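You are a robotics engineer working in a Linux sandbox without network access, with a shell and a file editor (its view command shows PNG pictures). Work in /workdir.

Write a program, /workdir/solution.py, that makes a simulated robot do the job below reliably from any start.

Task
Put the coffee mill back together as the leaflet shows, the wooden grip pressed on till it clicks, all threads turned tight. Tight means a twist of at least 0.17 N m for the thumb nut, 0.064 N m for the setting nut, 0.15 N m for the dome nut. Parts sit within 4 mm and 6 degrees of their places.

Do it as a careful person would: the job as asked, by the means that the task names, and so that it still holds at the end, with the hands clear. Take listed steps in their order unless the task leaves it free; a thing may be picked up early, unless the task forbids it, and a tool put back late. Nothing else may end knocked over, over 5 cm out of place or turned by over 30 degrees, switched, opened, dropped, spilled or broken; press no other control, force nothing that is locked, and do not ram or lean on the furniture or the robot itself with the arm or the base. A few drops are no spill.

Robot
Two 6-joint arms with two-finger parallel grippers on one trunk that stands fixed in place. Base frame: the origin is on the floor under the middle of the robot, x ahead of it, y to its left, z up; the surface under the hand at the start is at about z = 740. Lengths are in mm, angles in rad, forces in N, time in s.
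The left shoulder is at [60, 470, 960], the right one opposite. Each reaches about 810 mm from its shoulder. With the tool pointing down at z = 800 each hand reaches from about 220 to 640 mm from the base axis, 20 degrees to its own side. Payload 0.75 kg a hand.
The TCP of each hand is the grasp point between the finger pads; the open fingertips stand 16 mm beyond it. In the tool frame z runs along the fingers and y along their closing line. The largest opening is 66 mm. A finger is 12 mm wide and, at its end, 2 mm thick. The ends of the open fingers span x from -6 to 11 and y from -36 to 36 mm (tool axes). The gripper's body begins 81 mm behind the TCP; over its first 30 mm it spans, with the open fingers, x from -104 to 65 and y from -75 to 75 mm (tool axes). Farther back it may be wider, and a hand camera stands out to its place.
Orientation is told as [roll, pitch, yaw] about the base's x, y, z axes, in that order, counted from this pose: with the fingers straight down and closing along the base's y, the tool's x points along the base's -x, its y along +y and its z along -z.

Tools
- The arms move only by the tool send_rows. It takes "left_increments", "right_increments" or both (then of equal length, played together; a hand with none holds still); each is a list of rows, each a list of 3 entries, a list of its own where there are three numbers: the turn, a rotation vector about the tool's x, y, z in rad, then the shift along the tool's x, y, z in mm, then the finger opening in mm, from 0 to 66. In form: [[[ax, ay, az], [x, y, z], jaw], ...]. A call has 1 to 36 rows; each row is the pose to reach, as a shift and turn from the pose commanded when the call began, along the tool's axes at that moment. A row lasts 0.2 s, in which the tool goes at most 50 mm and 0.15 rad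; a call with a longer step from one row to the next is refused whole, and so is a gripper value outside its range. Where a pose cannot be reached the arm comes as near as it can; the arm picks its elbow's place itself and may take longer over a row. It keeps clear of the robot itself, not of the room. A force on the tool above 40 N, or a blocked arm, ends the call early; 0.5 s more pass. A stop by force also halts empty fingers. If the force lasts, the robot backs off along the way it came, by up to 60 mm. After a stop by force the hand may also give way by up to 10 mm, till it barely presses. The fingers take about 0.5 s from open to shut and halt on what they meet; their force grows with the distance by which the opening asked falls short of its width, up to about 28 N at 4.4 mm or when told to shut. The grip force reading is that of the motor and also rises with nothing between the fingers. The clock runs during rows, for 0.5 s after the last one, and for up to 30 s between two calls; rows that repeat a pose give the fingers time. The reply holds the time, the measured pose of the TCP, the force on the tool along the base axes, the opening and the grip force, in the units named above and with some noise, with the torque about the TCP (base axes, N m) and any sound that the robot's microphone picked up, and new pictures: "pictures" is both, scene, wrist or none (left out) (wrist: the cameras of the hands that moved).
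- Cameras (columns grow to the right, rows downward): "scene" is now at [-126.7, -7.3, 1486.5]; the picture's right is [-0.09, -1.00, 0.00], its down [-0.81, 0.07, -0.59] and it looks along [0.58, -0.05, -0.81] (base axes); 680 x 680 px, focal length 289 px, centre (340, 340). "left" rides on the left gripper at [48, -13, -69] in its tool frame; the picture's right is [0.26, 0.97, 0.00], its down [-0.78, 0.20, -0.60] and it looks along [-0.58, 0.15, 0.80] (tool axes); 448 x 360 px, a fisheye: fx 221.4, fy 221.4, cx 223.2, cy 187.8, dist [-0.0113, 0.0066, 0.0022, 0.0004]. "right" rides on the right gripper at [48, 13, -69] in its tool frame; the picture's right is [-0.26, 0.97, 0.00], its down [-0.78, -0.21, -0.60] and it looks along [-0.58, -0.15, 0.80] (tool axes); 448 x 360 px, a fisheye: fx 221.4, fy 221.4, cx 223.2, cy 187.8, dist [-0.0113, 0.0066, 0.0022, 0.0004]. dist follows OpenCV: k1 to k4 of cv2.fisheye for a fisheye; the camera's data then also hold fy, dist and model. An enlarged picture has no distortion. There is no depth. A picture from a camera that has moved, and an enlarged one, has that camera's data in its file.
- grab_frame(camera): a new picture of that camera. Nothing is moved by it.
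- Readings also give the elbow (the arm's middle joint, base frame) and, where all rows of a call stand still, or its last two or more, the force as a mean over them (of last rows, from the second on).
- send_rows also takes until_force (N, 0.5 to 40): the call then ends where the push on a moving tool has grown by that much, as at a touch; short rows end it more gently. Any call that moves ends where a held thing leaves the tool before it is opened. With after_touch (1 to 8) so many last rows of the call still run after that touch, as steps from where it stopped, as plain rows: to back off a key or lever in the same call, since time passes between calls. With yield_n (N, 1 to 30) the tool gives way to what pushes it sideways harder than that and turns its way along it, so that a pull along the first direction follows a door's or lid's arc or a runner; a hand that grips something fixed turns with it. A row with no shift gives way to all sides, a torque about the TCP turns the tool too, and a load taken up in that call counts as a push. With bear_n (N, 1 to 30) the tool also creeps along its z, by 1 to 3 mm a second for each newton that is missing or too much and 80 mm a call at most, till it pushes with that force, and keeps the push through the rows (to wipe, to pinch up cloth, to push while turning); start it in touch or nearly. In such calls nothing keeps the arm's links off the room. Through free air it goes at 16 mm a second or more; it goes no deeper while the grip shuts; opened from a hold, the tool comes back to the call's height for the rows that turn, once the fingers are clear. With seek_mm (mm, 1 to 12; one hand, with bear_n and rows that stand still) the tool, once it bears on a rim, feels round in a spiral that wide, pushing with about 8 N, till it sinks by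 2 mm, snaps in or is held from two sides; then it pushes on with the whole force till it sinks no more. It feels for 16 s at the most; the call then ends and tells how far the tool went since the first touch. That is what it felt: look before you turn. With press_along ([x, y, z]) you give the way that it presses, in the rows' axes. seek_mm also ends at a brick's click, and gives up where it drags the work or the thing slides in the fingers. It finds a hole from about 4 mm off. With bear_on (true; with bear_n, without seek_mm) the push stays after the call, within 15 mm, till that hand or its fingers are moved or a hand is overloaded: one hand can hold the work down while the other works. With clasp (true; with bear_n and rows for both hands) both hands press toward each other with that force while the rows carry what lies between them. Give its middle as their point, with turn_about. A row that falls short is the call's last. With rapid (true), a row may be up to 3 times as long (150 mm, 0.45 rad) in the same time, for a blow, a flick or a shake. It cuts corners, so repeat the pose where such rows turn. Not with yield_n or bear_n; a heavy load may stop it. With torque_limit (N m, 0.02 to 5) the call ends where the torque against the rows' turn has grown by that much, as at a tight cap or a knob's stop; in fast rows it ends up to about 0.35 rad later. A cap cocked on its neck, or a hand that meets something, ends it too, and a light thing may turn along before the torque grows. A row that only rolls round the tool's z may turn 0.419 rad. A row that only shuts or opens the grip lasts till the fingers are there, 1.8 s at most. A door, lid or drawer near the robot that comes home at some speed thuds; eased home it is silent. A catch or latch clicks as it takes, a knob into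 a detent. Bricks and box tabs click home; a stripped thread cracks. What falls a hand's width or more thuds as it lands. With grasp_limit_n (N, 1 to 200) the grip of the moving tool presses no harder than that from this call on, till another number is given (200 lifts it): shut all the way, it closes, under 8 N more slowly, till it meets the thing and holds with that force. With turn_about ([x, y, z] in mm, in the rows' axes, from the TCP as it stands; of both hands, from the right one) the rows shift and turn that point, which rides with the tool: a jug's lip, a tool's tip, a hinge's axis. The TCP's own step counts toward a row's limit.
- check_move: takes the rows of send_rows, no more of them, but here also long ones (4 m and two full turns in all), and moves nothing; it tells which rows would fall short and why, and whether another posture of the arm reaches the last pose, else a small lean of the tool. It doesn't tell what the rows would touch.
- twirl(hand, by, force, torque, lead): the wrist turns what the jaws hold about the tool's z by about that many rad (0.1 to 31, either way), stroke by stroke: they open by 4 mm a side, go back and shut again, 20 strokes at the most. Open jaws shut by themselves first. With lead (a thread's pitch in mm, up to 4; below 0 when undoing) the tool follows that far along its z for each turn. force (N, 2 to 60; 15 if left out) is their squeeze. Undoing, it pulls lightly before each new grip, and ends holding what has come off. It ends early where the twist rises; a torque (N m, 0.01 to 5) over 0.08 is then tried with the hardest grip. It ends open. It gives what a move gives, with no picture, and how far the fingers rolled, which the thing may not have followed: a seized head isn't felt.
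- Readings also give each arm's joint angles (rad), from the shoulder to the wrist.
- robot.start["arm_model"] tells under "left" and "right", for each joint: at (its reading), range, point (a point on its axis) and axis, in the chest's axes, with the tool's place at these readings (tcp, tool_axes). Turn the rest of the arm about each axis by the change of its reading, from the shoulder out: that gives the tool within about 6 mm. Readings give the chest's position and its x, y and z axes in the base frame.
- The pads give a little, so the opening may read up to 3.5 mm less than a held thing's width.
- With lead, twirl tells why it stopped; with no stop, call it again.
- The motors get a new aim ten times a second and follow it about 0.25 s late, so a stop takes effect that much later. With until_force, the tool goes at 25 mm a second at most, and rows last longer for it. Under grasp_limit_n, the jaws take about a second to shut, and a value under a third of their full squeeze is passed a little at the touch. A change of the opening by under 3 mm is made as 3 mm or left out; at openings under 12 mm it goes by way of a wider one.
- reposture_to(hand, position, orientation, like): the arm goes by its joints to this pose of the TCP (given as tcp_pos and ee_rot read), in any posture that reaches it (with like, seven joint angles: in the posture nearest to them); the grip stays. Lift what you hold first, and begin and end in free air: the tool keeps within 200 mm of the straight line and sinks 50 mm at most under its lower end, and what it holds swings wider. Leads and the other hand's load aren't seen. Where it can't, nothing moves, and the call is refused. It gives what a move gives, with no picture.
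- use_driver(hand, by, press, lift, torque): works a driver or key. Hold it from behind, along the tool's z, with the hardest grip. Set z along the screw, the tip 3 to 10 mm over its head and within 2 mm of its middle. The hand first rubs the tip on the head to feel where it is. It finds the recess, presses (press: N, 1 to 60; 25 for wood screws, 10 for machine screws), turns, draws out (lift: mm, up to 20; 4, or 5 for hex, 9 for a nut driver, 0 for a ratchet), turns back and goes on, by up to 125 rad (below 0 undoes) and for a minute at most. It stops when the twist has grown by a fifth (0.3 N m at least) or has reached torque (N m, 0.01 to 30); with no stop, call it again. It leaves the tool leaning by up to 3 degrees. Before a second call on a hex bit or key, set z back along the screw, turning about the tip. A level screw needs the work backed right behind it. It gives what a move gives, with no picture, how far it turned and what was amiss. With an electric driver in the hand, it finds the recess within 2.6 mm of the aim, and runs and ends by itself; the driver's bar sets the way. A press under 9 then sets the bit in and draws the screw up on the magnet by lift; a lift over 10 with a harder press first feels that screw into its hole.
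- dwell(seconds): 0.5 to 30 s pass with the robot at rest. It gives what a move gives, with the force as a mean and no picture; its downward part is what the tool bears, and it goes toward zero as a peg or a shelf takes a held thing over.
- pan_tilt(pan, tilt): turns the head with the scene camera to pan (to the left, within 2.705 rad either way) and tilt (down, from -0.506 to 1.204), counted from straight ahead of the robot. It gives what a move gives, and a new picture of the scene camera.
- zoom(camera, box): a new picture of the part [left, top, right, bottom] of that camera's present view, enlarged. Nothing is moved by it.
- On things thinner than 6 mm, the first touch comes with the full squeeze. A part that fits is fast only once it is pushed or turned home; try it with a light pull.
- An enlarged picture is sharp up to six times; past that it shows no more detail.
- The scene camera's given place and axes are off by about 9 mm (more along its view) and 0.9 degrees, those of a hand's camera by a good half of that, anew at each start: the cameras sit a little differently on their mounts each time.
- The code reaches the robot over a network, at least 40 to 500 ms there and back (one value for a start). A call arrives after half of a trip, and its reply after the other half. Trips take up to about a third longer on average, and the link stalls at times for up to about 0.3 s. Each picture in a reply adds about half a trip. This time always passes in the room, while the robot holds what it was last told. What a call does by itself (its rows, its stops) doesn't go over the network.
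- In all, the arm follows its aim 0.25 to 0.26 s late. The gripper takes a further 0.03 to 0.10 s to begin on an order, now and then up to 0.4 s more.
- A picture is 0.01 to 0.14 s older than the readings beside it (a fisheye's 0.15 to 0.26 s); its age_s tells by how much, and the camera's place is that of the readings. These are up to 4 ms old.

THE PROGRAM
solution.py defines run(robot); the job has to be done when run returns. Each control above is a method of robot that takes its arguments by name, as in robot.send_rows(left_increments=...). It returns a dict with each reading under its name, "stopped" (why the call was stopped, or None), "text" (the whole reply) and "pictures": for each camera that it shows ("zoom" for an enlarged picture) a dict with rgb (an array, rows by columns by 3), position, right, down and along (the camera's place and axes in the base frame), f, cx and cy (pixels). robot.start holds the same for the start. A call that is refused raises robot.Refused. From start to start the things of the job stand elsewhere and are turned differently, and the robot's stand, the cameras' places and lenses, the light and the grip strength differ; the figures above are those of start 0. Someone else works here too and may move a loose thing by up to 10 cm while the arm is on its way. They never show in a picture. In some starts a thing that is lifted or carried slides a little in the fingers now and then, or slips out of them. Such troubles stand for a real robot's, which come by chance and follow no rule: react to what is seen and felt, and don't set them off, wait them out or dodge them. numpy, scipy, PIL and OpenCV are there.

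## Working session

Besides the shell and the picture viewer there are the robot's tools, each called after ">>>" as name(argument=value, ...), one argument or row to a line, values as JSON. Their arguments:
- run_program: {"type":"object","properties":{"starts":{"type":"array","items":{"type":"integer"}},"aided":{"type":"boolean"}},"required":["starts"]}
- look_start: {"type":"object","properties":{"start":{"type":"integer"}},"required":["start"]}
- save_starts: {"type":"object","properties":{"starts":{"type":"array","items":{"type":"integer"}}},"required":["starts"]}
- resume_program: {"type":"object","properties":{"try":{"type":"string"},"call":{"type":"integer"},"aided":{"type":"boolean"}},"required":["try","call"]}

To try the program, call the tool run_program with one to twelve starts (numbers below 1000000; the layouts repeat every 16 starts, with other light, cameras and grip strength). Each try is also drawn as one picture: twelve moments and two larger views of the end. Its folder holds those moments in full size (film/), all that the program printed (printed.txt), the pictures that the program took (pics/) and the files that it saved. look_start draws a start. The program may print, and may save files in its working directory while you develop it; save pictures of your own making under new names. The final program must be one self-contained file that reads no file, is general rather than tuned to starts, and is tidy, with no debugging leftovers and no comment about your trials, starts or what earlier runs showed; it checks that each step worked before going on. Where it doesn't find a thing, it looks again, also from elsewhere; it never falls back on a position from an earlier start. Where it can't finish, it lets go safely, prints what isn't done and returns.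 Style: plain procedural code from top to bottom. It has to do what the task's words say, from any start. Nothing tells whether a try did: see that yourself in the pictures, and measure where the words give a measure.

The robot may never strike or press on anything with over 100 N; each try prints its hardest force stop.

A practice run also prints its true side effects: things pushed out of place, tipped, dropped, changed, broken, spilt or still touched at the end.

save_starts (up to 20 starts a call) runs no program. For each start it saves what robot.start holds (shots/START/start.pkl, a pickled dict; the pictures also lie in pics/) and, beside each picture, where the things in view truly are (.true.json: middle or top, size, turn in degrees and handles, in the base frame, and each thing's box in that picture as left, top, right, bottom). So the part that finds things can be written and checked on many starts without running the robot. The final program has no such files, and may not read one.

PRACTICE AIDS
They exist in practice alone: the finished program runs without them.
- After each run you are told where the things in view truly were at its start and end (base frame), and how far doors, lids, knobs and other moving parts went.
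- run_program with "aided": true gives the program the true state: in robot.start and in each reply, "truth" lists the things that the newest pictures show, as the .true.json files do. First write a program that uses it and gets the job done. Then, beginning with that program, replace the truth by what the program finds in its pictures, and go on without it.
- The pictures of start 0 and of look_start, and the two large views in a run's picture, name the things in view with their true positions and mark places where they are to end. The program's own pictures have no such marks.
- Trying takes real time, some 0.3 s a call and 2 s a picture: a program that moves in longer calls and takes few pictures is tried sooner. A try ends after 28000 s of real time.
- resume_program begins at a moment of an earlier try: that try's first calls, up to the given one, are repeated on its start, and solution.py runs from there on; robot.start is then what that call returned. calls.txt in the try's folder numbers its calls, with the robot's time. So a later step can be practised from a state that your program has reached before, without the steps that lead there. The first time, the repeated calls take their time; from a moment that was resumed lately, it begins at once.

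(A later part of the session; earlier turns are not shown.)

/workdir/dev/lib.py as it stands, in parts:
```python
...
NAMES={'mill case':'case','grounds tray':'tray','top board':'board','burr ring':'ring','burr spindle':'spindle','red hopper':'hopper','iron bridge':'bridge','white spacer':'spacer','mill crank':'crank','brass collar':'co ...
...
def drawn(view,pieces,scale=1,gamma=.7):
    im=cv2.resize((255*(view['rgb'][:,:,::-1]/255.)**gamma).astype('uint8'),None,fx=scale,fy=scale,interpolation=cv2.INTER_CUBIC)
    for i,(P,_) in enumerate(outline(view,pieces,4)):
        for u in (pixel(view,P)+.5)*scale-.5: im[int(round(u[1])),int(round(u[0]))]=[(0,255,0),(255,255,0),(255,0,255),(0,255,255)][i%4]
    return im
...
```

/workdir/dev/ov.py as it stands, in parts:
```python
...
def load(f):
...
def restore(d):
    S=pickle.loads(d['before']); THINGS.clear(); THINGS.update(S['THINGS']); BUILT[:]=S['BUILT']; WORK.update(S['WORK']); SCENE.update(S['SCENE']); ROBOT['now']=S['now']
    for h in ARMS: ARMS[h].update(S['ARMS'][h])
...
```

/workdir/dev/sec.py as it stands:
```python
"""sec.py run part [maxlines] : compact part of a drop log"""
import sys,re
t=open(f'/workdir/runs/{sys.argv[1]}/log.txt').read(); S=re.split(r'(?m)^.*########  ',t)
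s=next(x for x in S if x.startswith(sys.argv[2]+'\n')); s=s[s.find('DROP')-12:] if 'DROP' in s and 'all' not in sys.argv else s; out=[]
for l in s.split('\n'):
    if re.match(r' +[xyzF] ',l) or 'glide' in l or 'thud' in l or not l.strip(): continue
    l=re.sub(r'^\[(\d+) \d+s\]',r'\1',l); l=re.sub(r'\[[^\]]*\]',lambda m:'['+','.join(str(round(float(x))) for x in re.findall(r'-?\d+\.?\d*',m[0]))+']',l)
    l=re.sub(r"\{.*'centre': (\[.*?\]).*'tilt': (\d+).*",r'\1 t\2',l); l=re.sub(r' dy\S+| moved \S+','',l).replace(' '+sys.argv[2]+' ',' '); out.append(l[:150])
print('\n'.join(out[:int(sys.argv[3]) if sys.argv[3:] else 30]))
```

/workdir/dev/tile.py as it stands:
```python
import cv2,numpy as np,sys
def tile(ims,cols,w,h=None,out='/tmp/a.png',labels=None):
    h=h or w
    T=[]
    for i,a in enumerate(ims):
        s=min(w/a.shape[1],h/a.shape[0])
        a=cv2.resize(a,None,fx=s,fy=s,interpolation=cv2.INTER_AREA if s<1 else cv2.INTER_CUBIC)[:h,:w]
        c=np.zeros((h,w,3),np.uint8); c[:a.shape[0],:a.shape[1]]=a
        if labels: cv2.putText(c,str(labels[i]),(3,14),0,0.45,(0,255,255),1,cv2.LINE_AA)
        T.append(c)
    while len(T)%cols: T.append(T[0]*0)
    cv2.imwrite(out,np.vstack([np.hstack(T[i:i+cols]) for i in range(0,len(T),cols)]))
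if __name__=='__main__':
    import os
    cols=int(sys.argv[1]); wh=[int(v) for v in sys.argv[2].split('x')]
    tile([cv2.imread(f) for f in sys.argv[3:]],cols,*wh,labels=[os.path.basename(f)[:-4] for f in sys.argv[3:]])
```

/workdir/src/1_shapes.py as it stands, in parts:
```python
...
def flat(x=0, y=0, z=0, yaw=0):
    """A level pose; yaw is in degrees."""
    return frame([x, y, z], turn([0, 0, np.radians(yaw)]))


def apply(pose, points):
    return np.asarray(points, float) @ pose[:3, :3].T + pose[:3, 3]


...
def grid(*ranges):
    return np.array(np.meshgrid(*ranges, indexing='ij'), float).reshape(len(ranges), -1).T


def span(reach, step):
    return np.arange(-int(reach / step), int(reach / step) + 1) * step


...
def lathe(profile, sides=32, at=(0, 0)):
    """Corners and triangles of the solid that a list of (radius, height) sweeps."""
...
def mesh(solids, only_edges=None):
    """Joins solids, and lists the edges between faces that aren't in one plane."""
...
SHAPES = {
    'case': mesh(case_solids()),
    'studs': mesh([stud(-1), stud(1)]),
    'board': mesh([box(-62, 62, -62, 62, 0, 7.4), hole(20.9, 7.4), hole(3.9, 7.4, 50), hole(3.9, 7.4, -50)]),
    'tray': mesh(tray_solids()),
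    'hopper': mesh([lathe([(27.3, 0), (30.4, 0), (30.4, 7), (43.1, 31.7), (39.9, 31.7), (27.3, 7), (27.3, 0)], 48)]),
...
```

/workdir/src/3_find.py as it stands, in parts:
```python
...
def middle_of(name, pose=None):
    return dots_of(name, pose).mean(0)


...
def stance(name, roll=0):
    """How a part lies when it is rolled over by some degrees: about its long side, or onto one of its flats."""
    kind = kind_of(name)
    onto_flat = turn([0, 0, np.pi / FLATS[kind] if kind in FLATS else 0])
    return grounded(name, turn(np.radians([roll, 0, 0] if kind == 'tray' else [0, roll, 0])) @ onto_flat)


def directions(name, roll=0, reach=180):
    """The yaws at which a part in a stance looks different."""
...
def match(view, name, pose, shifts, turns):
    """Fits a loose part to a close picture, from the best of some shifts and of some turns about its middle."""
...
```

```bash
cd /workdir && cat src/8_job.py
```

```text
# ---------------------------------------------------------------- the leaflet's steps

BESIDE = [(0, 0), (.9, 0), (-.9, 0), (0, .9), (0, -.9), (1.1, 1.1), (-1.1, -1.1), (1.1, -1.1), (-1.1, 1.1)]
TRAY_IN_HAND = flat(-50, 0, 12)  # as far as the tray goes into the case with the fingers on it
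TRAY_TILTS = (35, 43)
CRANK_YAW = 28  # at which the crank points at the right arm
FREE_TURNS = {'thumb': 5.3, 'setting': 5.4, 'dome': 4.4}  # of each nut, till it is just short of its seat


def tilts_for(name):
    return {'dome': (0, 0), 'tray': TRAY_TILTS}.get(name, ANY_TILT)


def clears_base(spot):
    """Whether the robot, which goes by its readings, lets the right gripper pass its base plate with the tray."""
    return apply(forward('right', angles_for('right', spot @ aim([-75, 0, 45], 0, 43))), [0, 0, -92])[0] > 267


def bring_case():
    """Clears a place near the robot and stands the case there, with its front toward the right arm."""
    fixed = cKDTree(np.vstack([dots_of(name)[:, :2] for name in ('rest 2', 'bridge', 'crank')]))
    yaw = next((yaw for yaw in range(90, 100, 2) if clears_base(flat(262, 0, TABLE, yaw))), 100)
    spots = [flat(262, y, TABLE, yaw) for y in range(0, 50, 8)]
    WORK['spot'] = max(spots, key=lambda spot: min(40, fixed.query(dots_of('case', spot)[:, :2])[0].min()))
    WORK['reserved'] = [dots_of(name, WORK['spot'] @ SEATS[name]) for name in ('case', 'board')]
    for name in sorted(SEATS, key=lambda name: name == 'tray'):
        goal = WORK['spot'] @ (TRAY_IN_HAND if name == 'tray' else SEATS[name])
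        for _ in range(4):
            if name not in ('case', 'bridge', 'crank') and in_the_way(name, THINGS[name]):
                put_aside(name, goal, tilts_for(name))
    WORK['reserved'] = []
    hand, end = grasp('case', WORK['spot'])
    start, others = THINGS['case'], cKDTree(obstacles('case'))
    shifts = [step for step in grid(range(-120, 1, 8), span(48, 8), [0])
              if norm((start[:3, 3] + step - SHOULDERS[hand])[:2]) < 672]
    nearer = max(shifts, key=lambda step: min(15, others.query(dots_of('case')[::5] + step)[0].min()) - norm(step) / 20)
    move(hand, frame(nearer + [0, 0, 20]) @ tool(hand))  # at full stretch the arm is too weak to lift it
    for _ in range(2):
        learn_lag(hand)
        move(hand, raised(tool(hand), 25))
    learn_lag(hand)
    set_down(hand, end)


def entry_of(name, yaw):
    """The pose in which a part meets what it goes onto."""
    host, _, height, _ = ENTRIES[kind_of(name)]
    seat = raised(seat_of(name, yaw), height)
    if host == 'crank':
        return frame(apply(THINGS[host], [0, -80.2, 21]), aligned(seat, THINGS[host][:3, 2])[:3, :3])
    if host != 'case':
        seat[:2, 3] = apply(THINGS[host], [0, 0, DOTS[host][:, 2].max()])[:2]
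    return aligned(seat)


def slip_down(hand, pose, depth, point):
    """Lets a threaded part sink along its rod; where it catches on a shoulder, lifts it a little and tries beside."""
    for x, y in BESIDE:
        beside = frame([x, y, 0]) @ pose
        if x or y:
            caught = tool(hand)[2, 3] - pose[2, 3]
            press(hand, 0)
            move(hand, raised(beside, caught + 9), 5)
            move(hand, raised(beside, caught + 5), 5, settle=False)
        if glide(hand, beside, depth, point, 2) or tool(hand)[2, 3] < pose[2, 3] - depth + 1.5:
            return True
    return False


def take_aim(hand, name, yaw):
    """Brings the held part over the mill, looks at both, and gives the tool's pose in which they meet."""
    arm, (host, hover, height, _) = ARMS[hand], ENTRIES[kind_of(name)]
    entry = entry_of(name, yaw)
    pose, marks = raised(entry, hover - height) @ arm['grip'], [entry[:3, 3]]
    rods = [host] if 'bridge' in BUILT else []
    if name == 'bridge':
        marks, rods = [*marks, *marks, *apply(THINGS['case'], [(0, -50, 143), (0, 50, 143)])], ['case', 'spindle']
    travel(hand, pose if name == 'board' else vantage(hand, pose, np.array(marks)), 30)
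    learn_lag(hand)
    if locate_load(hand) > (5 if name == 'dome' else 9):
        raise Mishap(f'the {name} has tipped in the fingers')
    if name != 'board':
        locate_mill(hand_view(hand, entry[:3, 3] - [0, 0, 15], 50), rods)
    return entry_of(name, yaw) @ arm['grip']


def lower_on(hand, name, yaw):
    """Lowers the held part onto the mill as far as it goes freely."""
    host, hover, height, last = ENTRIES[kind_of(name)]
    for x, y in BESIDE[:1] + BESIDE:
        pose = frame([x, y, 0]) @ take_aim(hand, name, yaw)
        point = inv(ARMS[hand]['grip'])[:3, 3]
        move_exactly(hand, raised(pose, hover - height - 4))
        move(hand, raised(pose, 11), 6, settle=False)
        if glide(hand, pose, min(4, height - last), point, force=3):
            if name == 'bridge':  # on the spindle now, it has yet to meet the studs
                slip_down(hand, pose, 25, point)
                pose[:2, 3] += seat_of(name)[:2, 3] - apply(pose, point)[:2]
            if slip_down(hand, pose, height - last, point):
                return
        press(hand, 0)
        move(hand, raised(pose, hover - height))
    raise Mishap(f'the {name} does not go onto the {host}')


def put_on(name):
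    """Fetches a part and lowers it onto the mill. Gives the hand, which still holds it."""
    hand, end = grasp(name, raised(seat_of(name), ENTRIES[kind_of(name)][3]), tilts_for(name))
    move(hand, raised(tool(hand), 40), 10)
    if name == 'dome':  # with the wrist wound back for a first stroke
        end = end @ flat(yaw=np.degrees(angles_for(hand, end @ ARMS[hand]['grip'])[5] + 2.3))
    lower_on(hand, name, yaw_of(end))
    return hand


def check_seated(hand, name, lowest, highest):
    """Looks, from several sides if need be, whether a part that was let go sits within these heights over its seat."""
    BUILT.append(name)
    place, yaw = tool(hand), yaw_of(THINGS[name])
    shifts = grid(span(2.5, .5), span(2.5, .5), np.arange(lowest, highest + .1, .5))
    for aside in ([0, 0, 0], [-20, 0, -20], [0, 30, -20], [0, -30, -20]):
        if any(aside):
            ARMS[hand]['jaw'] = 66
            travel(hand, place @ frame(aside))
        THINGS[name] = seat_of(name, yaw)
        seen = locate_mill(hand_view(hand, dots_of(name).mean(0), 65), [name], shifts)[name]
        if seen['score'] > .5 and lowest - 2 < (inv(seat_of(name)) @ seen['pose'])[2, 3] < highest + 2:
            return
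    BUILT.remove(name)
    WORK['strays'].append(name)
    raise Mishap(f'the {name} does not sit in its place')


def add(name):
    hand = put_on(name)
    let_go(hand, max(50, ENTRIES[name][2] + 20))
    check_seated(hand, name, 0, 7 * (name == 'grip'))


def add_board():
    """The held board hides the studs, so the hand looks at them beforehand, from where it will be."""
    hand, grip, _, end = way_for('board', seat_of('board'), ANY_TILT)
    park(other(hand))
    ARMS[hand]['jaw'] = 66
    travel(hand, raised(end, ENTRIES['board'][1]) @ grip @ frame([0, 0, -20]))
    locate_mill(hand_view(hand))
    locate_mill(hand_view(hand, THINGS['case'][:3, 3] + [0, 0, 115], 70))
    add('board')


def start_tray(hand):
    """Brings the tray's far end into its slot. A tray that misses the slot shows by pushing the case along."""
    for y, z in 2 * np.array(BESIDE[:1] + BESIDE[:5]):
        travel(hand, THINGS['case'] @ flat(-145, 0, 30) @ ARMS[hand]['grip'], 30)
        learn_lag(hand)
        locate_load(hand)
        locate_mill(hand_view(hand))
        slot = aligned(THINGS['case']) @ flat(0, y, TRAY_IN_HAND[2, 3] + z)
        for x in (-135, -124, -106):
            move_exactly(hand, slot @ flat(x) @ ARMS[hand]['grip'], 5)
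        if succeeds(locate_mill, hand_view(hand)) and (inv(slot) @ THINGS['case'])[0, 3] < 6:
            return slot
        move(hand, slot @ flat(-145) @ ARMS[hand]['grip'])
    raise Mishap('the tray does not go into its slot')


def add_tray():
    hand, _ = grasp('tray', THINGS['case'] @ TRAY_IN_HAND, TRAY_TILTS)
    move(hand, raised(tool(hand), 40), 10)
    slot = start_tray(hand)
    for x in (-80, TRAY_IN_HAND[0, 3]):
        move_exactly(hand, slot @ flat(x) @ ARMS[hand]['grip'], 5)
    let_go(hand, 0)
    BUILT.append('tray')
    THINGS['tray'] = seat_of('tray') @ flat(-37.5)
    move(hand, frame(-45 * THINGS['case'][:3, 0]) @ tool(hand))


def shut_tray():
    """Pushes the tray home by its knob, swaying it so that its front plate finds the slot."""
    hand, knob = 'right', aim([-58.5, 0, 18.5], 0, 43) @ frame([-3, 0, -9])
    for _ in range(5):
        travel(hand, THINGS['case'] @ aim([-112, 0, 85], 0, 15))
        short = -(inv(seat_of('tray')) @ THINGS['tray'])[0, 3]
        shifts = grid(np.arange(short - 58, short + 4, .7), span(5, 1), [0]) @ THINGS['case'][:3, :3].T
        seen = locate_mill(hand_view(hand, apply(THINGS['case'], [-70, 0, 35]), 65), ['tray'], shifts)['tray']
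        start, short = THINGS['tray'] @ knob, -(inv(seat_of('tray')) @ THINGS['tray'])[0, 3]
        if seen['score'] < .5:
            continue
        if short < 1.8:
            return
        ARMS[hand]['jaw'] = 32
        move(hand, frame(THINGS['case'][:3, :3] @ [-25, 0, 15]) @ start, 12)
        move_exactly(hand, start, 6)
        set_jaw(hand, 0)
        home = seat_of('tray') @ knob
        ways = [[-min(short, 9), 0, 0]] + [[x, 2.5 * (-1) ** i, 0] for i, x in enumerate(np.linspace(-6, 2, 7))]
        for way in ways + [[3, 0, 0]]:
            move(hand, frame(THINGS['case'][:3, :3] @ way) @ home, 4, settle=False)
        press(hand, 0)
        set_jaw(hand, 60)
        THINGS['tray'] = seat_of('tray')
        move(hand, frame(THINGS['case'][:3, :3] @ [-35, 0, 15]) @ home)
    raise Mishap('the tray does not shut')


def nut_grip(hand, name):
    """The tool's pose upright over a nut, with the fingers on two flats and the wrist wound back as far as it goes."""
    flats = FLATS[kind_of(name)]
    poses = [aim(apply(THINGS[name], [0, 0, 7]) + [0, 0, 11.5], yaw)
             for yaw in all_round(flats, yaw_of(THINGS[name]) + 180 / flats - 90)]
    return min(poses, key=lambda pose: abs(angles_for(hand, pose)[5] + 2.3))


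def locate_nut(hand, name):
    locate_mill(hand_view(hand, THINGS[name][:3, 3], 45), [name], grid(span(2.5, .5), span(2.5, .5), span(4, .5)))
    return (inv(THINGS['bridge']) @ THINGS[name] + SEATS['bridge'] - SEATS[name])[2, 3]


def reach_nut(hand, name):
    """Sets the open fingers round a nut on the mill."""
    park(other(hand))
    ARMS[hand]['jaw'] = GRIPS[kind_of(name)][0][1] + 9
    travel(hand, raised(nut_grip(hand, name), 40))
    locate_nut(hand, name)
    move_exactly(hand, raised(nut_grip(hand, name), 22))
    glide(hand, nut_grip(hand, name), -1, [0, 0, 10], 2)


def centre_camera(hand, name):
    """Looks at a nut from two opposite sides, to find just where the wrist's axis lies in the picture."""
    places = []
    for angle in (np.pi, -np.pi):
        roll(hand, angle)
        locate_nut(hand, name)
        places.append(apply(THINGS[name], [0, 0, 8]))
    ARMS[hand]['mount'] = frame((places[0] - places[1]) @ tool(hand)[:3, :3] * [.5, .5, 0]) @ ARMS[hand]['mount']


def grip_nut(hand, name):
    """Grips the nut between the fingers anew, for the next stroke. Gives its height above its seat."""
    width = GRIPS[kind_of(name)][0][1]
    press(hand, 0)
    set_jaw(hand, width + 9)
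    roll(hand, angles_for(hand, nut_grip(hand, name))[5] - joints(hand)[5])
    height = locate_nut(hand, name)
    pose = nut_grip(hand, name)
    if (np.abs(change_to(pose, tool(hand))[:5]) > [4, 4, 2, .035, .035]).any():
        move_exactly(hand, raised(pose, 7))
        glide(hand, pose, -.7, [0, 0, 10])
    roll(hand, angles_for(hand, pose)[5] - joints(hand)[5])
    trim(hand, pose)
    if abs(set_jaw(hand, 0) - width + 1) > 3:
        raise Mishap(f'the fingers did not close on the {name} nut as they should')
    return height


def turn_nut(hand, name, angle, rate=.4, **options):
    before = joints(hand)[5]
    stopped = roll(hand, min(angle, HIGHEST[5] - before), rate, **options)
    THINGS[name] = THINGS[name] @ flat(yaw=np.degrees(before - joints(hand)[5]))
    WORK['turned'][name] += joints(hand)[5] - before
    return stopped


def leave_nut(hand, name):
    press(hand, 0)
    set_jaw(hand, GRIPS[kind_of(name)][0][1] + 9)
    move(hand, raised(tool(hand), 45), 10)


def run_down(name, force):
    """Turns a nut down its thread till it nears its seat. The push keeps what it goes onto from turning along."""
    hand = 'left'
    reach_nut(hand, name)
    centre_camera(hand, name)
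    for _ in range(16):
        height = grip_nut(hand, name)
        press(hand, force)
        stopped = turn_nut(hand, name, 5.2, torque_limit=.06)
        if height < 3.2 and (stopped or WORK['turned'][name] > 2 * np.pi * FREE_TURNS[kind_of(name)]):
            return leave_nut(hand, name)
    raise Mishap(f'the {name} nut does not run down its thread')


def tighten(name, torque, force):
    """Turns a nut on till it has twice stopped the wrist with the torque, pushing harder with each new grip."""
    hand = 'left'
    reach_nut(hand, name)
    for more in range(8):
        grip_nut(hand, name)
        for angle, rate, limit in ((5.2, .2, .05), (1.4, .04, torque), (1.4, .04, torque)):
            press(hand, force + more)
            if not turn_nut(hand, name, angle, rate, torque_limit=limit):
                break
        else:
            return leave_nut(hand, name)
    raise Mishap(f'the {name} nut does not come tight')


def add_nut(name):
    hand = put_on(name)
    if name == 'dome':  # it stands on the very tip of the spindle till its thread has caught
        press(hand, 4)
        roll(hand, HIGHEST[5] - joints(hand)[5], .25)
    let_go(hand, 60)
    WORK['turned'][name] = 0
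    check_seated(hand, name, 4, 8)


def reach_crank(grip):
    """Brings the right hand level to the crank's end, to a pose given in the crank's frame."""
    park('left')
    ARMS['right']['jaw'] = 66
    travel('right', aligned(THINGS['crank']) @ flat(0, -55) @ grip)
    crank = aligned(locate_crank('right'))
    move_exactly('right', crank @ flat(0, -38) @ grip)
    ARMS['right']['barring'] = True
    move_exactly('right', crank @ grip)
    trim('right', crank @ grip)


def leave_crank():
    ARMS['right']['barring'] = False
    set_jaw('right', 66)
    move('right', tool('right') @ frame([0, 0, -55]))


def bring_crank_round():
    """Turns the spindle on by the dome nut till the crank points at the right arm."""
    for _ in range(6):
        survey()
        angle = np.radians((yaw_of(THINGS['crank']) - CRANK_YAW + 14) % 360 - 14)
        if angle < .25:
            return
        reach_nut('left', 'dome')
        for share in [1] if angle < 4.4 else [.5, .5]:
            grip_nut('left', 'dome')
            press('left', 4)
            turn_nut('left', 'dome', share * (angle - .05))
        leave_nut('left', 'dome')
    raise Mishap('the crank does not turn with the dome nut')


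def tighten_dome():
    """The right hand's fingers stand on both sides of the crank meanwhile, so that the spindle can't turn."""
    bring_crank_round()
    reach_crank(aim([0, -70, 7], 90, 80))
    set_jaw('right', 20)
    tighten('dome', .18, 6)
    leave_crank()


def add_grip():
    bring_crank_round()
    add('grip')


def click_grip_home():
    """Squeezes grip and crank together, since a push from above would lever the spindle over."""
    reach_crank(aim([0, -80.2, 22], 90, 90) @ flat(yaw=90) @ frame([-2.5, 0, -6]))
    home = 42 < set_jaw('right', 0) < 44.5 or 'snap' in ROBOT['now']['text']
    leave_crank()
    if not home:
        raise Mishap('the grip did not click')


def get_ready():
    for hand in ARMS:
        anchor(hand)
    calibrate(find_all())


STEPS = [('finding the parts', get_ready), ('case', bring_case), ('top board', add_board), ('tray', add_tray),
         ('shutting the tray', shut_tray), ('burr ring', add, 'ring'), ('spindle', add, 'spindle'),
         ('hopper', add, 'hopper'), ('bridge', add, 'bridge'), ('first thumb nut', add_nut, 'thumb'),
         ('running it down', run_down, 'thumb', 8), ('second thumb nut', add_nut, 'thumb 2'),
         ('running it down', run_down, 'thumb 2', 8), ('tightening the second thumb nut', tighten, 'thumb 2', .2, 10),
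         ('tightening the first thumb nut', tighten, 'thumb', .2, 10), ('spacer', add, 'spacer'),
         ('setting nut', add_nut, 'setting'), ('running it down', run_down, 'setting', 10),
         ('tightening the setting nut', tighten, 'setting', .066, 15), ('crank', add, 'crank'),
         ('collar', add, 'collar'), ('dome nut', add_nut, 'dome'), ('running it down', run_down, 'dome', 7),
         ('tightening the dome nut', tighten_dome), ('wooden grip', add_grip), ('pressing the grip on', click_grip_home),
         ('clearing the hands', park, *ARMS)]


def recover():
    """After a mishap, empties and parks both hands and finds the mill and the parts that went astray."""
    for hand, arm in ARMS.items():
        if lost_load(hand):
            THINGS[arm['held']] = flat(*tool(hand)[:2, 3], TABLE)
            WORK['strays'].append(arm['held'])
            arm['held'] = None
        if arm['barring']:
            leave_crank()
        press(hand, 0)
        if arm['held']:
            set_down(hand, arm['origin'])
        set_jaw(hand, max(arm['jaw'], reading(hand, 'width') + 9, 30))
    park(*ARMS)
    for hand in ARMS:
        anchor(hand)
    if 'board' in BUILT and not succeeds(survey):
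        survey(120)
    while WORK['strays']:
        find_again(WORK['strays'][-1])
        WORK['strays'].pop()


def attempt(step, arguments):
    """Tries a step a few times, and tells whether it was done. Either way the hands end empty."""
    for _ in range(6):
        if succeeds(step, *arguments):
            return True
        if not any(succeeds(recover) for _ in range(3)):
            break
    return False


def run(robot):
    ROBOT.update(link=robot, now=robot.start)
    for number, (_, step, *arguments) in enumerate(STEPS):
        if not attempt(step, arguments):
            print('Not done: ' + ', '.join(title for title, *_ in STEPS[number:]) + '.')
            return
    print('The mill is together.')
```

```bash
cd /workdir && cat dev/t_ex.py; cat dev/x_drop.py; python3 dev/sec.py 051_start14 spindle 14; ls runs/051_start{14,15,7,3,4,8,11,12}/ | grep -c exa_; ls runs/051_*/*exa_spindle*
```

```text
from ov import *
import ov
ims=[]; L=[]
for a in sys.argv[1:]:
  run,pat=a.split(':')
  for f in sorted(glob.glob(f'/workdir/runs/{run}/v*{pat}*.pkl')):
    v,P,d=load(f); restore(d); name=f[:-4].split('_')[-1].replace('2',' 2'); t=time.time(); M=[]; _m=match
    ov.match=lambda *a:(M.append(_m(*a)),M[-1])[1]
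    r=match_any_way_up(v,name); ov.match=_m
    T=[t for t in d['truth'] if NAMES.get(t['name'])==kind_of(name)]; T=T and min(T,key=lambda t:norm(middle_of(name)-t['centre']))['tilt']
    L.append(f.split('start')[1][:-4]); print(L[-1],f"{r['score']:.2f} t{tilt_of(r['pose']):.0f}/{T} z{dots_of(name,r['pose'])[:,2].min()-740:.0f}",' '.join(f"{tilt_of(m['pose']):.0f}:{evidence(m):.0f}" for m in M),f'{time.time()-t:.0f}s'); ims.append(drawn(v,[r]))
n=len(ims); tile(ims[:12],min(n,3) if n<7 else 4,448 if n<7 else 380,labels=L)

def _truth(name, near):
    T = [t for t in _D['truth'] if _N.get(t['name']) == kind_of(name)]
    if kind_of(name) == 'thumb': T = [t for t in T if norm(THINGS['thumb' if name != 'thumb' else 'thumb 2'][:2, 3] - t['centre'][:2]) > 15]
    return T[0] if T else None
def _main(robot):
    rng = np.random.default_rng(int(abs(robot.start['left_tcp_pos'][0]) * 10))
    for _, f in STEPS[:2]: attempt(f, [])
    out = []; names = _G.get('_NAMES') or list(SEATS)[1:]
    for name in sorted(rng.choice(names, _G.get('_COUNT', 10), replace=False).tolist(), key=names.index):
        try:
            _p('######## ', name); _D['mis'] = 0; kind = kind_of(name)
            goal = THINGS['case'] @ (TRAY_IN_HAND if name == 'tray' else raised(SEATS[name], 5))
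            for _ in range(4):
                H = holds(name, THINGS[name], [k for k in any_hold(name) if GRIPS[kind][k[1]][2] < MAKESHIFT])
                k = min(H, key=lambda k: H[k][0] + rng.uniform(0, 40)); hand = k[0]
                if reach_for(hand, name, H[k][1], GRIPS[kind][k[1]][1]): break
            move(hand, raised(tool(hand), 50), 14)
            most = {'board': 20, 'tray': 70, 'bridge': 60, 'spindle': 40}.get(kind, 180); C = []; dots = obstacles(name)[::3]
            for _ in range(400):
                at = THINGS[name][:2, 3] + rng.uniform(-30, 30, 2) + unit(np.array([300, 0]) - THINGS[name][:2, 3]) * 35; d = at - SHOULDERS[hand][:2]
                T = aim([*at, rng.uniform(840, 890)], np.degrees(np.arctan2(d[1], d[0])) + rng.uniform(-40, 40), rng.uniform(0, 90)) @ flat(yaw=rng.uniform(-150, 150))
                P = T @ inv(ARMS[hand]['grip'])
                if strain(hand, T) < 60 and tilt_of(P) < most and min(gaps(T, 66, dots)) > 20 and dots_of(name, P)[:, 2].min() > 790 and apply(T, BODY_CORNERS)[:, 2].min() > 760: C.append((tilt_of(P) + rng.uniform(0, 200), T))
            if C: travel(hand, max(C[:12], key=lambda c: c[0])[1])
            ARMS[hand]['held'] = None; set_jaw(hand, 66)
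            THINGS[name] = flat(*tool(hand)[:2, 3], TABLE); park(hand); call('grab_frame', camera='scene'); t = _truth(name, None); t0 = ROBOT['now']['t']
            _p('DROP', name, THINGS[name][:3, 3], t); WORK['strays'][:] = [name]; said = f"{name[:3]} {t and t.get('tilt')}"
            def fetch():
                hand, _ = grasp(name, goal, tilts_for(name)); move(hand, raised(tool(hand), 40), 10); r = locate_load(hand); t = _truth(name, None)
                _D['end'] = f"{t and t.get('tilt')}/{r:.0f} {ROBOT['now']['t'] - t0:.0f}s"; _p('RESULT', said, _D['end']); set_down(hand, ARMS[hand]['origin'])
            _D['end'] = 'FAIL'
            try: succeeds(recover) and attempt(fetch, [])
            except RuntimeError: _D['mis'] = 0; WORK['strays'].clear(); succeeds(recover)
            out.append(said + '>' + _D['end']); WORK['strays'].clear()
        except Exception as e:
            out.append(f'{name}: {e!r}'); _p(_tb.format_exc()); _D['mis'] = 0; WORK['strays'].clear(); succeeds(recover)
    print('; '.join(out))
def succeeds(action, *a):
    try: action(*a)
    except Mishap: return False
    return True
449 DROP [502,-235,740] [498,-229,749] t96
458 SEARCH 3 2 0.57 [548,-237,755] y-5 ERR[-5,0,2] t94.8/96
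460 EXAMINE 0.59/114 [554,-237,746] y-78 ERR[1,1,-13] t100.5/96 | 0:-87 95:16 19:-19 100:20
460 put_aside spindle
460 MISHAP no hand can get at the spindle
467 put_aside spindle
467 MISHAP no hand can get at the spindle
473 put_aside spindle
473 MISHAP no hand can get at the spindle
479 put_aside spindle
479 MISHAP no hand can get at the spindle
485 put_aside spindle
485 MISHAP no hand can get at the spindle
491 put_aside spindle
228
runs/051_start11/v0145_exa_spindle.pkl
runs/051_start11/v0341_exa_spindle.pkl
runs/051_start12/v0440_exa_spindle.pkl
runs/051_start12/v0466_exa_spindle.pkl
runs/051_start14/v0460_exa_spindle.pkl
runs/051_start15/v0327_exa_spindle.pkl
runs/051_start3/v0396_exa_spindle.pkl
runs/051_start7/v0272_exa_spindle.pkl
runs/051_start7/v0274_exa_spindle.pkl
runs/051_start7/v0276_exa_spindle.pkl
runs/051_start7/v0343_exa_spindle.pkl
runs/051_start8/v0299_exa_spindle.pkl
runs/051_start8/v0335_exa_spindle.pkl
```

```bash
cd /workdir/dev && python3 t_ex.py 051_start14:exa_spindle 051_start15:exa_spindle 051_start7:exa_spindle 051_start3:exa_spindle 051_start8:exa_spindle 051_start11:exa_spindle 051_start12:0440_exa_spindle; cat ov.py
```

```text
14/v0460_exa_spindle 0.59 t100/96 z-17 0:-87 95:16 19:-19 100:20 3s
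15/v0327_exa_spindle 0.66 t102/96 z-23 0:-76 96:-9 35:-21 102:32 3s
7/v0272_exa_spindle 0.53 t112/96 z-30 0:-56 96:6 25:-57 112:7 3s
7/v0274_exa_spindle 0.41 t78/96 z-11 0:-76 96:-27 27:-15 78:-13 3s
7/v0276_exa_spindle 0.58 t26/96 z-0 0:-73 99:-34 26:19 102:-28 3s
7/v0343_exa_spindle 0.46 t0/96 z9 0:-2 97:-14 91:-28 6:-6 3s
3/v0396_exa_spindle 0.79 t0/0 z2 0:64 96:-33 81:-15 0:53 3s
8/v0299_exa_spindle 0.59 t96/96 z-2 0:-81 96:22 18:-38 100:-8 3s
8/v0335_exa_spindle 0.85 t0/0 z1 0:68 96:-68 98:-69 0:61 3s
11/v0145_exa_spindle 0.75 t0/0 z0 0:28 96:-19 95:-18 0:24 3s
11/v0341_exa_spindle 0.92 t0/0 z-0 0:121 96:7 103:26 0:110 3s
12/v0440_exa_spindle 0.77 t0/0 z0 0:53 96:-42 110:-37 0:58 3s
"""ov.py run_glob pattern... : overlays of the saved fits -> /tmp/a.png"""
exec(open('/workdir/dev/lib.py').read())
import os
sys.path.insert(0,'/workdir/dev')
from tile import tile
MESH={**SHAPES,**{f'F{s}':FINGERS[s] for s in FINGERS},**{f'T{s}':FINGERTIPS[s] for s in FINGERS}}
PN={}
def load(f):
    d=pickle.load(open(f,'rb')); un=lambda L:[(MESH[k],o) for k,o in L]
    R=os.path.dirname(f)
    if R not in PN:
        N=[n for n,c,r in pickle.load(open(R+'/calls.pkl','rb')) if c in('zoom','grab_frame','pan_tilt')]
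        PN[R]=dict(zip(N[::-1],sorted(glob.glob(R+'/pics/*.png'),key=lambda a:-int(os.path.basename(a).split('_')[0]))))
    png=PN[R][d['n']]
    pic=dict(rgb=cv2.imread(png)[:,:,::-1].copy(),f=d['f'],cx=d['centre'][0]+.5,cy=d['centre'][1]+.5,dist=d['dist'])
    return view_of(pic,piece(d['rig']),d['mount'],un(d['screens'])),[dict(t,shapes=un(t['shapes'])) for t in d['pieces']],d
def restore(d):
    S=pickle.loads(d['before']); THINGS.clear(); THINGS.update(S['THINGS']); BUILT[:]=S['BUILT']; WORK.update(S['WORK']); SCENE.update(S['SCENE']); ROBOT['now']=S['now']
    for h in ARMS: ARMS[h].update(S['ARMS'][h])
if __name__=='__main__':
    F=[f for a in sys.argv[1:] if ':' in a for f in sorted(glob.glob('/workdir/runs/%s/v*%s*.pkl'%tuple(a.split(':'))))]
    ims=[]
    for f in F:
        v,P,d=load(f); ims.append(drawn(v,P) if 'raw' not in sys.argv else (255*(v['rgb'][:,:,::-1]/255.)**.7).astype('uint8'))
    print(ims[0].shape,len(F)); n=len(F); tile(ims,min(n,3) if n<7 else 4,448 if n<7 else 380,labels=[f.split('/')[-2][:3]+'/'+f.split('start')[1][:-4] for f in F])
```

View /tmp/a.png

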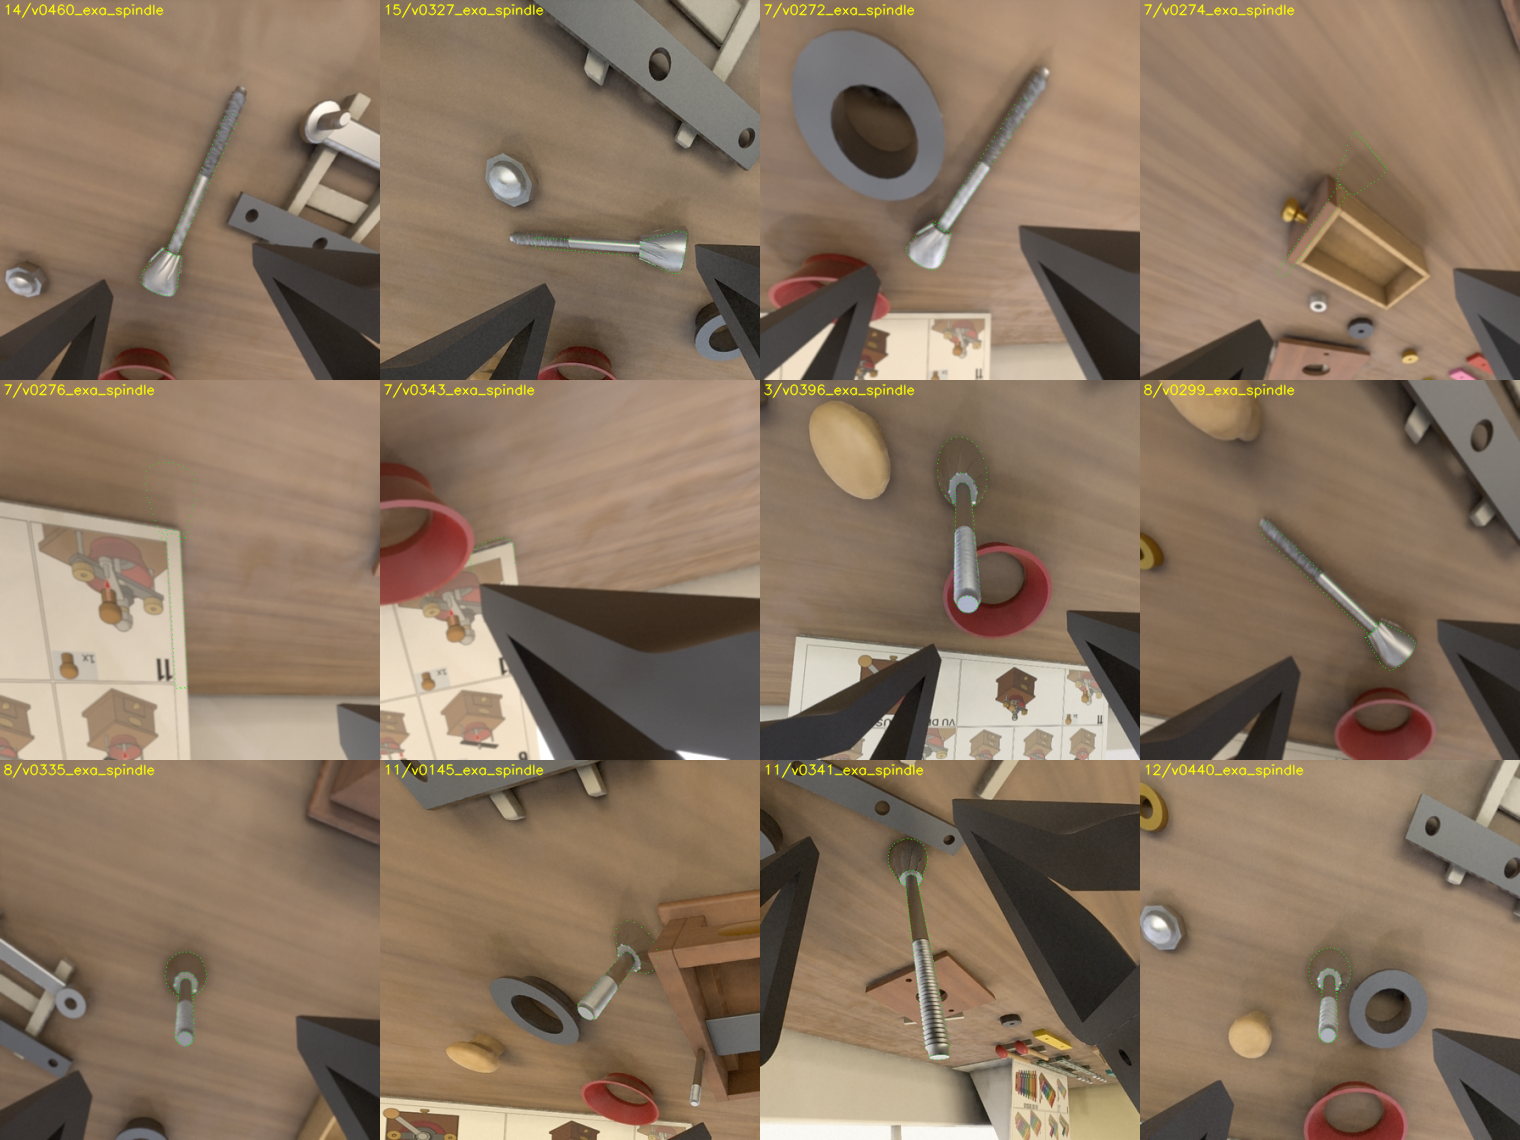

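```bash
cd /workdir/dev && cat > t_sp.py <<'E'
from ov import *
import ov
ims=[];L=[]
for run,n in (('14','0460'),('15','0327'),('7','0272'),('8','0299')):
    f=f'/workdir/runs/051_start{run}/v{n}_exa_spindle.pkl'
    v,P,d=load(f); restore(d); name='spindle'
    T=[t for t in d['truth'] if NAMES.get(t['name'])=='spindle'][0]
    x,y,_=middle_of(name); shifts = grid(span(20, .8), span(20, .8), (-3, 0, 3))
    keep=SHAPES['spindle']; out=[]
    for k,k2 in ((1,1),(.8,.8),(.72,.72),(.72,.9),(.8,.9),(.8,1)):
        SHAPES['spindle']=mesh([lathe([(0, 0), (14*k, 0), (14*k, 7), (7.1*k, 28), (3.9*k, 28), (3.9*k,64),(3.9*k2, 66), (3.9*k2, 110.5), (3*k2, 113), (0, 113)], 24)])
        r=match(v,name,flat(x,y)@stance(name,96),shifts,grid([0],[0],directions(name,96)))
        c=apply(r['pose'],[0,0,56.5]); out.append(f"{k},{k2}: {r['score']:.2f}/{r['seen']} {np.round(c-T['centre'],1)}")
        if (k,k2)==(.8,.9): ims.append(drawn(v,[r]))
    SHAPES['spindle']=keep; print(run,' | '.join(out))
tile(ims,2,640)
E
python3 t_sp.py
```

```text
14 1,1: 0.55/123 [-4.2 -0.3 -3.2] | 0.8,0.8: 0.68/118 [-4.3 -0.1 -1. ] | 0.72,0.72: 0.62/118 [-3.9 -0.6 -2.3] | 0.72,0.9: 0.59/117 [-4.5 -0.5 -0.6] | 0.8,0.9: 0.68/118 [-4.4 -0.1 -1.2] | 0.8,1: 0.52/120 [-4.4 -0.7 -1.3]
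15 1,1: 0.48/108 [ 4.4  4.2 -4.3] | 0.8,0.8: 0.64/105 [ 3.7  3.5 -0.6] | 0.72,0.72: 0.69/103 [ 2.9  3.7 -1.7] | 0.72,0.9: 0.52/105 [ 3.6  4.1 -2.6] | 0.8,0.9: 0.72/104 [ 4.4  4.3 -3. ] | 0.8,1: 0.56/107 [ 3.2  3.4 -0.9]
7 1,1: 0.53/128 [3.1 2.7 0.3] | 0.8,0.8: 0.52/123 [1.3 1.3 2.9] | 0.72,0.72: 0.36/122 [1.4 1.  3.4] | 0.72,0.9: 0.35/122 [1.7 1.2 2.7] | 0.8,0.9: 0.46/124 [1.3 1.6 3.2] | 0.8,1: 0.52/124 [1.5 1.2 2.9]
8 1,1: 0.59/115 [ -4.2 -10.8  -7. ] | 0.8,0.8: 0.47/115 [ -7.8 -11.7   0.7] | 0.72,0.72: 0.69/112 [ -7.2 -10.8  -1.8] | 0.72,0.9: 0.61/115 [ -8.1 -11.5   1.7] | 0.8,0.9: 0.52/116 [ -7.7 -11.7   0.8] | 0.8,1: 0.50/116 [ -7.8 -11.8   0.8]
```

View /tmp/a.png

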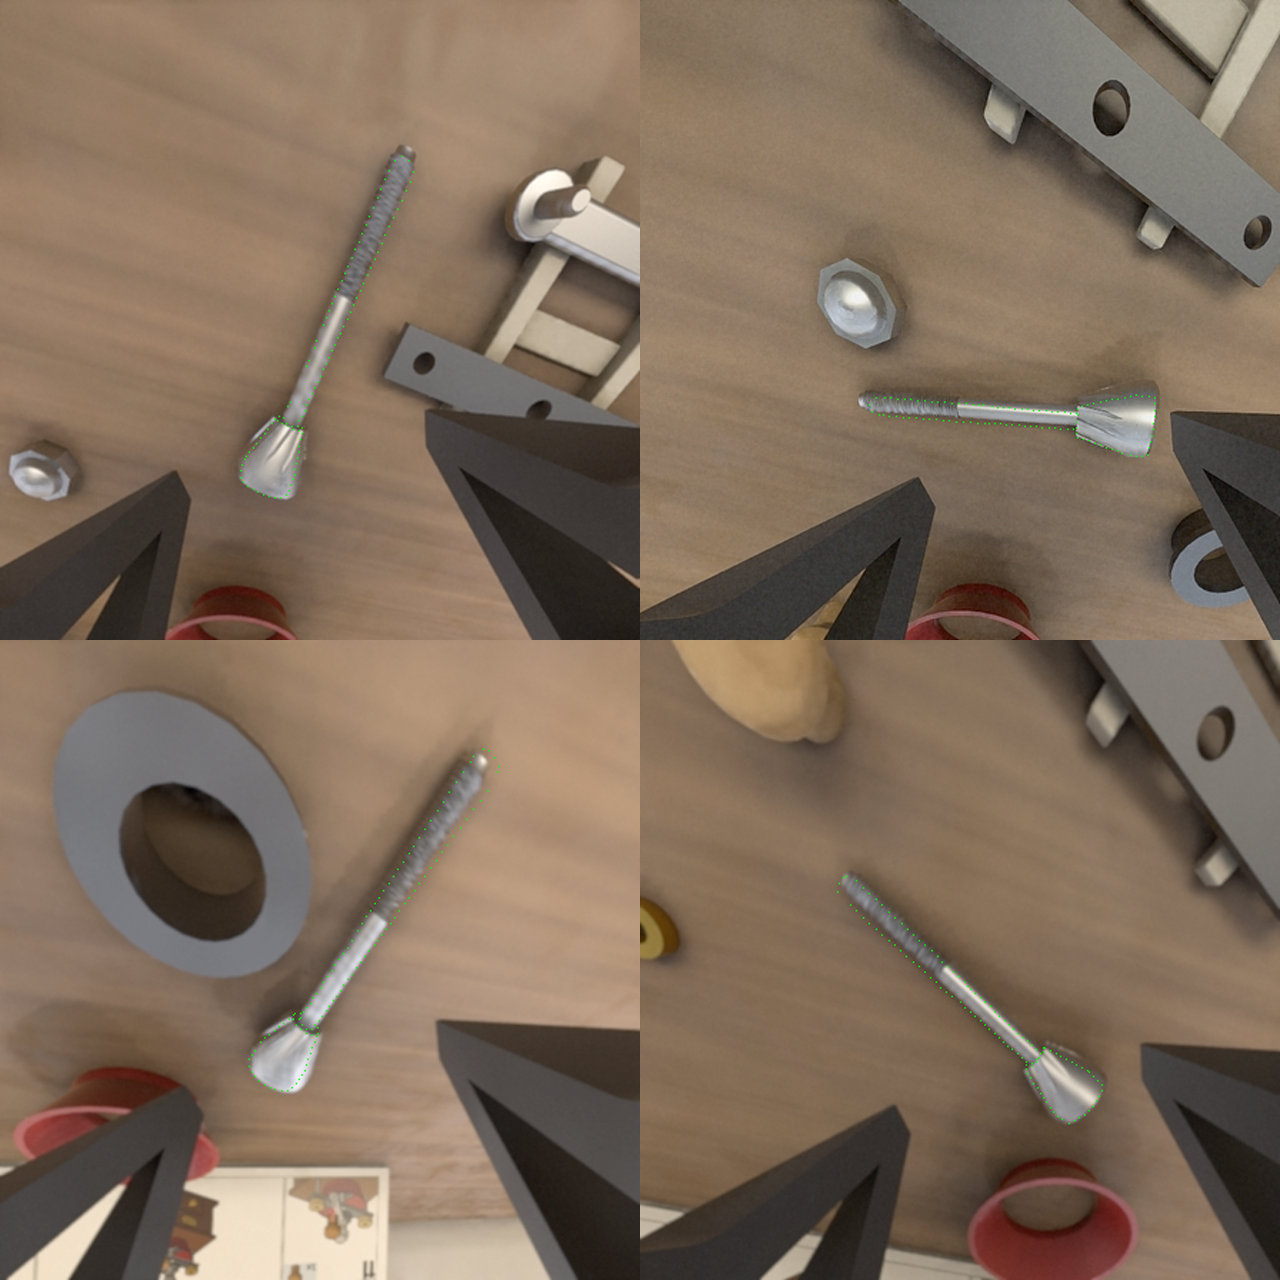

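```bash
cd /workdir && python3 dev/sec.py 051_start14 board 16; echo; python3 dev/sec.py 051_start7 dome 14; echo; python3 dev/sec.py 051_start15 thumb 14; echo; python3 dev/sec.py 051_start14 thumb 10; echo; python3 dev/sec.py 051_start14 crank 10; ls runs/051_start14/*board* runs/051_start7/*dome* | tr '\n' ' '
```

```text
148 DROP [629,116,740] [621,74,762] t12
157 SEARCH 3 2 0.49 [642,78,740] y-44 ERR[21,4,-18] t0.0/12
159 EXAMINE 0.26/193 [626,63,748] y-81 ERR[5,-12,-10] t6.0/12 | 0:-117 6:-94
159 SEARCH 3 0 0.48 [647,96,750] y59 ERR[26,22,-8] t0.0/12
161 EXAMINE 0.47/222 [647,95,726] y-35 ERR[26,21,-32] t12.7/12 | 0:-100 13:-15
161 SEARCH 3 0 0.30 [691,147,750] y-47 ERR[70,73,-8] t0.0/12
163 SEARCH 1 2 0.39 [627,66,740] y57 ERR[6,-8,-18] t0.0/12
163 SEARCH 1 0 0.40 [628,67,740] y-33 ERR[7,-7,-18] t0.0/12
166 SEARCH 1 2 0.00 board
166 SEARCH 1 0 0.00 board
170 SEARCH 3 2 0.39 [636,62,740] y-31 ERR[15,-12,-18] t0.0/12
170 SEARCH 3 0 0.40 [658,63,740] y-45 ERR[37,-11,-18] t0.0/12
172 SEARCH 1 2 0.00 board
172 SEARCH 1 0 0.00 board
175 SEARCH 1 2 0.00 board
175 SEARCH 1 0 0.00 board

777 DROP [515,-320,740] [504,-289,749] t153
786 SEARCH 3 2 0.63 [506,-292,756] y132 ERR[9,-5,1] t132.6/153
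788 EXAMINE 0.60/191 [508,-289,746] y10 ERR[0,-1,6] t21.3/153 | 0:-37 88:-72 132:-40 135:-26 21:39
790 locate right True 0.61/190 [507,-288,748] y10 ERR[-1,0,8] t24.3/153
802 take right [501,-288,765] az31/t23 miss [-1,0,0,0,-1,0] w 22.4
804 load 0.55/234 [0,0,1,-3,-3,0] [508,-286,788] y10 ERR[0,2,7] t27.3/153
804 RESULT dom 153 153/4 46s
814 let_go [502,-288,764] az31/t20 w 22.1
819 EXAMINE 0.96/114 [506,-290,758] y-168 ERR[3,2,0] t160.9/153 | 0:-95 89:-53 129:-33 119:-25 161:104


583 DROP [478,70,740] [567,104,752] t90
592 SEARCH 3 2 0.00 thumb
592 SEARCH 3 0 0.50 [606,354,752] y-165 ERR[143,185,6] t88.4/0
594 EXAMINE 0.54/155 [608,360,749] y37 ERR[147,192,4] t84.3/0 | 0:-66 90:-69 178:-170 84:14 19:-50
594 put_aside thumb
596 locate left False 0.24/195 [612,363,746] y25 ERR[151,194,0] t86.1/0
600 SEARCH 3 2 0.40 [607,371,740] y13 ERR[146,196,0] t0.0/0
600 SEARCH 3 0 0.43 [606,354,752] y-165 ERR[143,185,6] t88.6/0
602 SEARCH 1 2 0.29 [612,360,752] y-171 ERR[150,191,6] t89.7/0
602 SEARCH 1 0 0.16 [601,372,753] y165 ERR[140,197,0] t178.7/0

922 DROP [443,-76,740] None
931 SEARCH 3 2 0.85 [434,-68,749] y61.1 t98.0
933 EXAMINE 0.61/215 [432,-67,747] y-64.1 t89.1 | 0:-79 89:49 88:-9 169:-37 104:53 99:42
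933 put_aside crank
935 locate right True 0.59/223 [429,-66,750] y-68.7 t86.1
946 take right [428,-73,761] az-22/t4 miss [0,0,1,0,0,0] w 13.9
948 load 0.75/150 [-2,0,3,0,-3,0] [432,-68,783] y-54.5 t85.6
955 let_go [348,-276,761] az-90/t-2 w 13.9
960 EXAMINE 0.63/218 [329,-271,755] y-17.1 t179.8 | 0:32 92:-25 91:-38 180:58 8:41 166:39
960 put_aside crank
runs/051_start14/v0127_loc_board.pkl runs/051_start14/v0157_sea0_board.pkl runs/051_start14/v0157_sea1_board.pkl runs/051_start14/v0157_sea2_board.pkl runs/051_start14/v0159_exa_board.pkl runs/051_start14/v0161_exa_board.pkl runs/051_start14/v0163_sea0_board.pkl runs/051_start14/v0166_sea0_board.pkl runs/051_start14/v0170_sea0_board.pkl runs/051_start14/v0170_sea1_board.pkl runs/051_start14/v0170_sea2_board.pkl runs/051_start14/v0172_sea0_board.pkl runs/051_start14/v0175_sea0_board.pkl runs/051_start14/v0178_sea0_board.pkl runs/051_start14/v0181_sea0_board.pkl runs/051_start7/v0761_loc_dome.pkl runs/051_start7/v0786_sea0_dome.pkl runs/051_start7/v0786_sea1_dome.pkl runs/051_start7/v0786_sea2_dome.pkl runs/051_start7/v0788_exa_dome.pkl runs/051_start7/v0790_loc_dome.pkl runs/051_start7/v0804_load_dome.pkl runs/051_start7/v0819_exa_dome.pkl Traceback (most recent call last):
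  File "/workdir/dev/sec.py", line 4, in <module>
    s=next(x for x in S if x.startswith(sys.argv[2]+'\n')); s=s[s.find('DROP')-12:] if 'DROP' in s and 'all' not in sys.argv else s; out=[]
StopIteration
```

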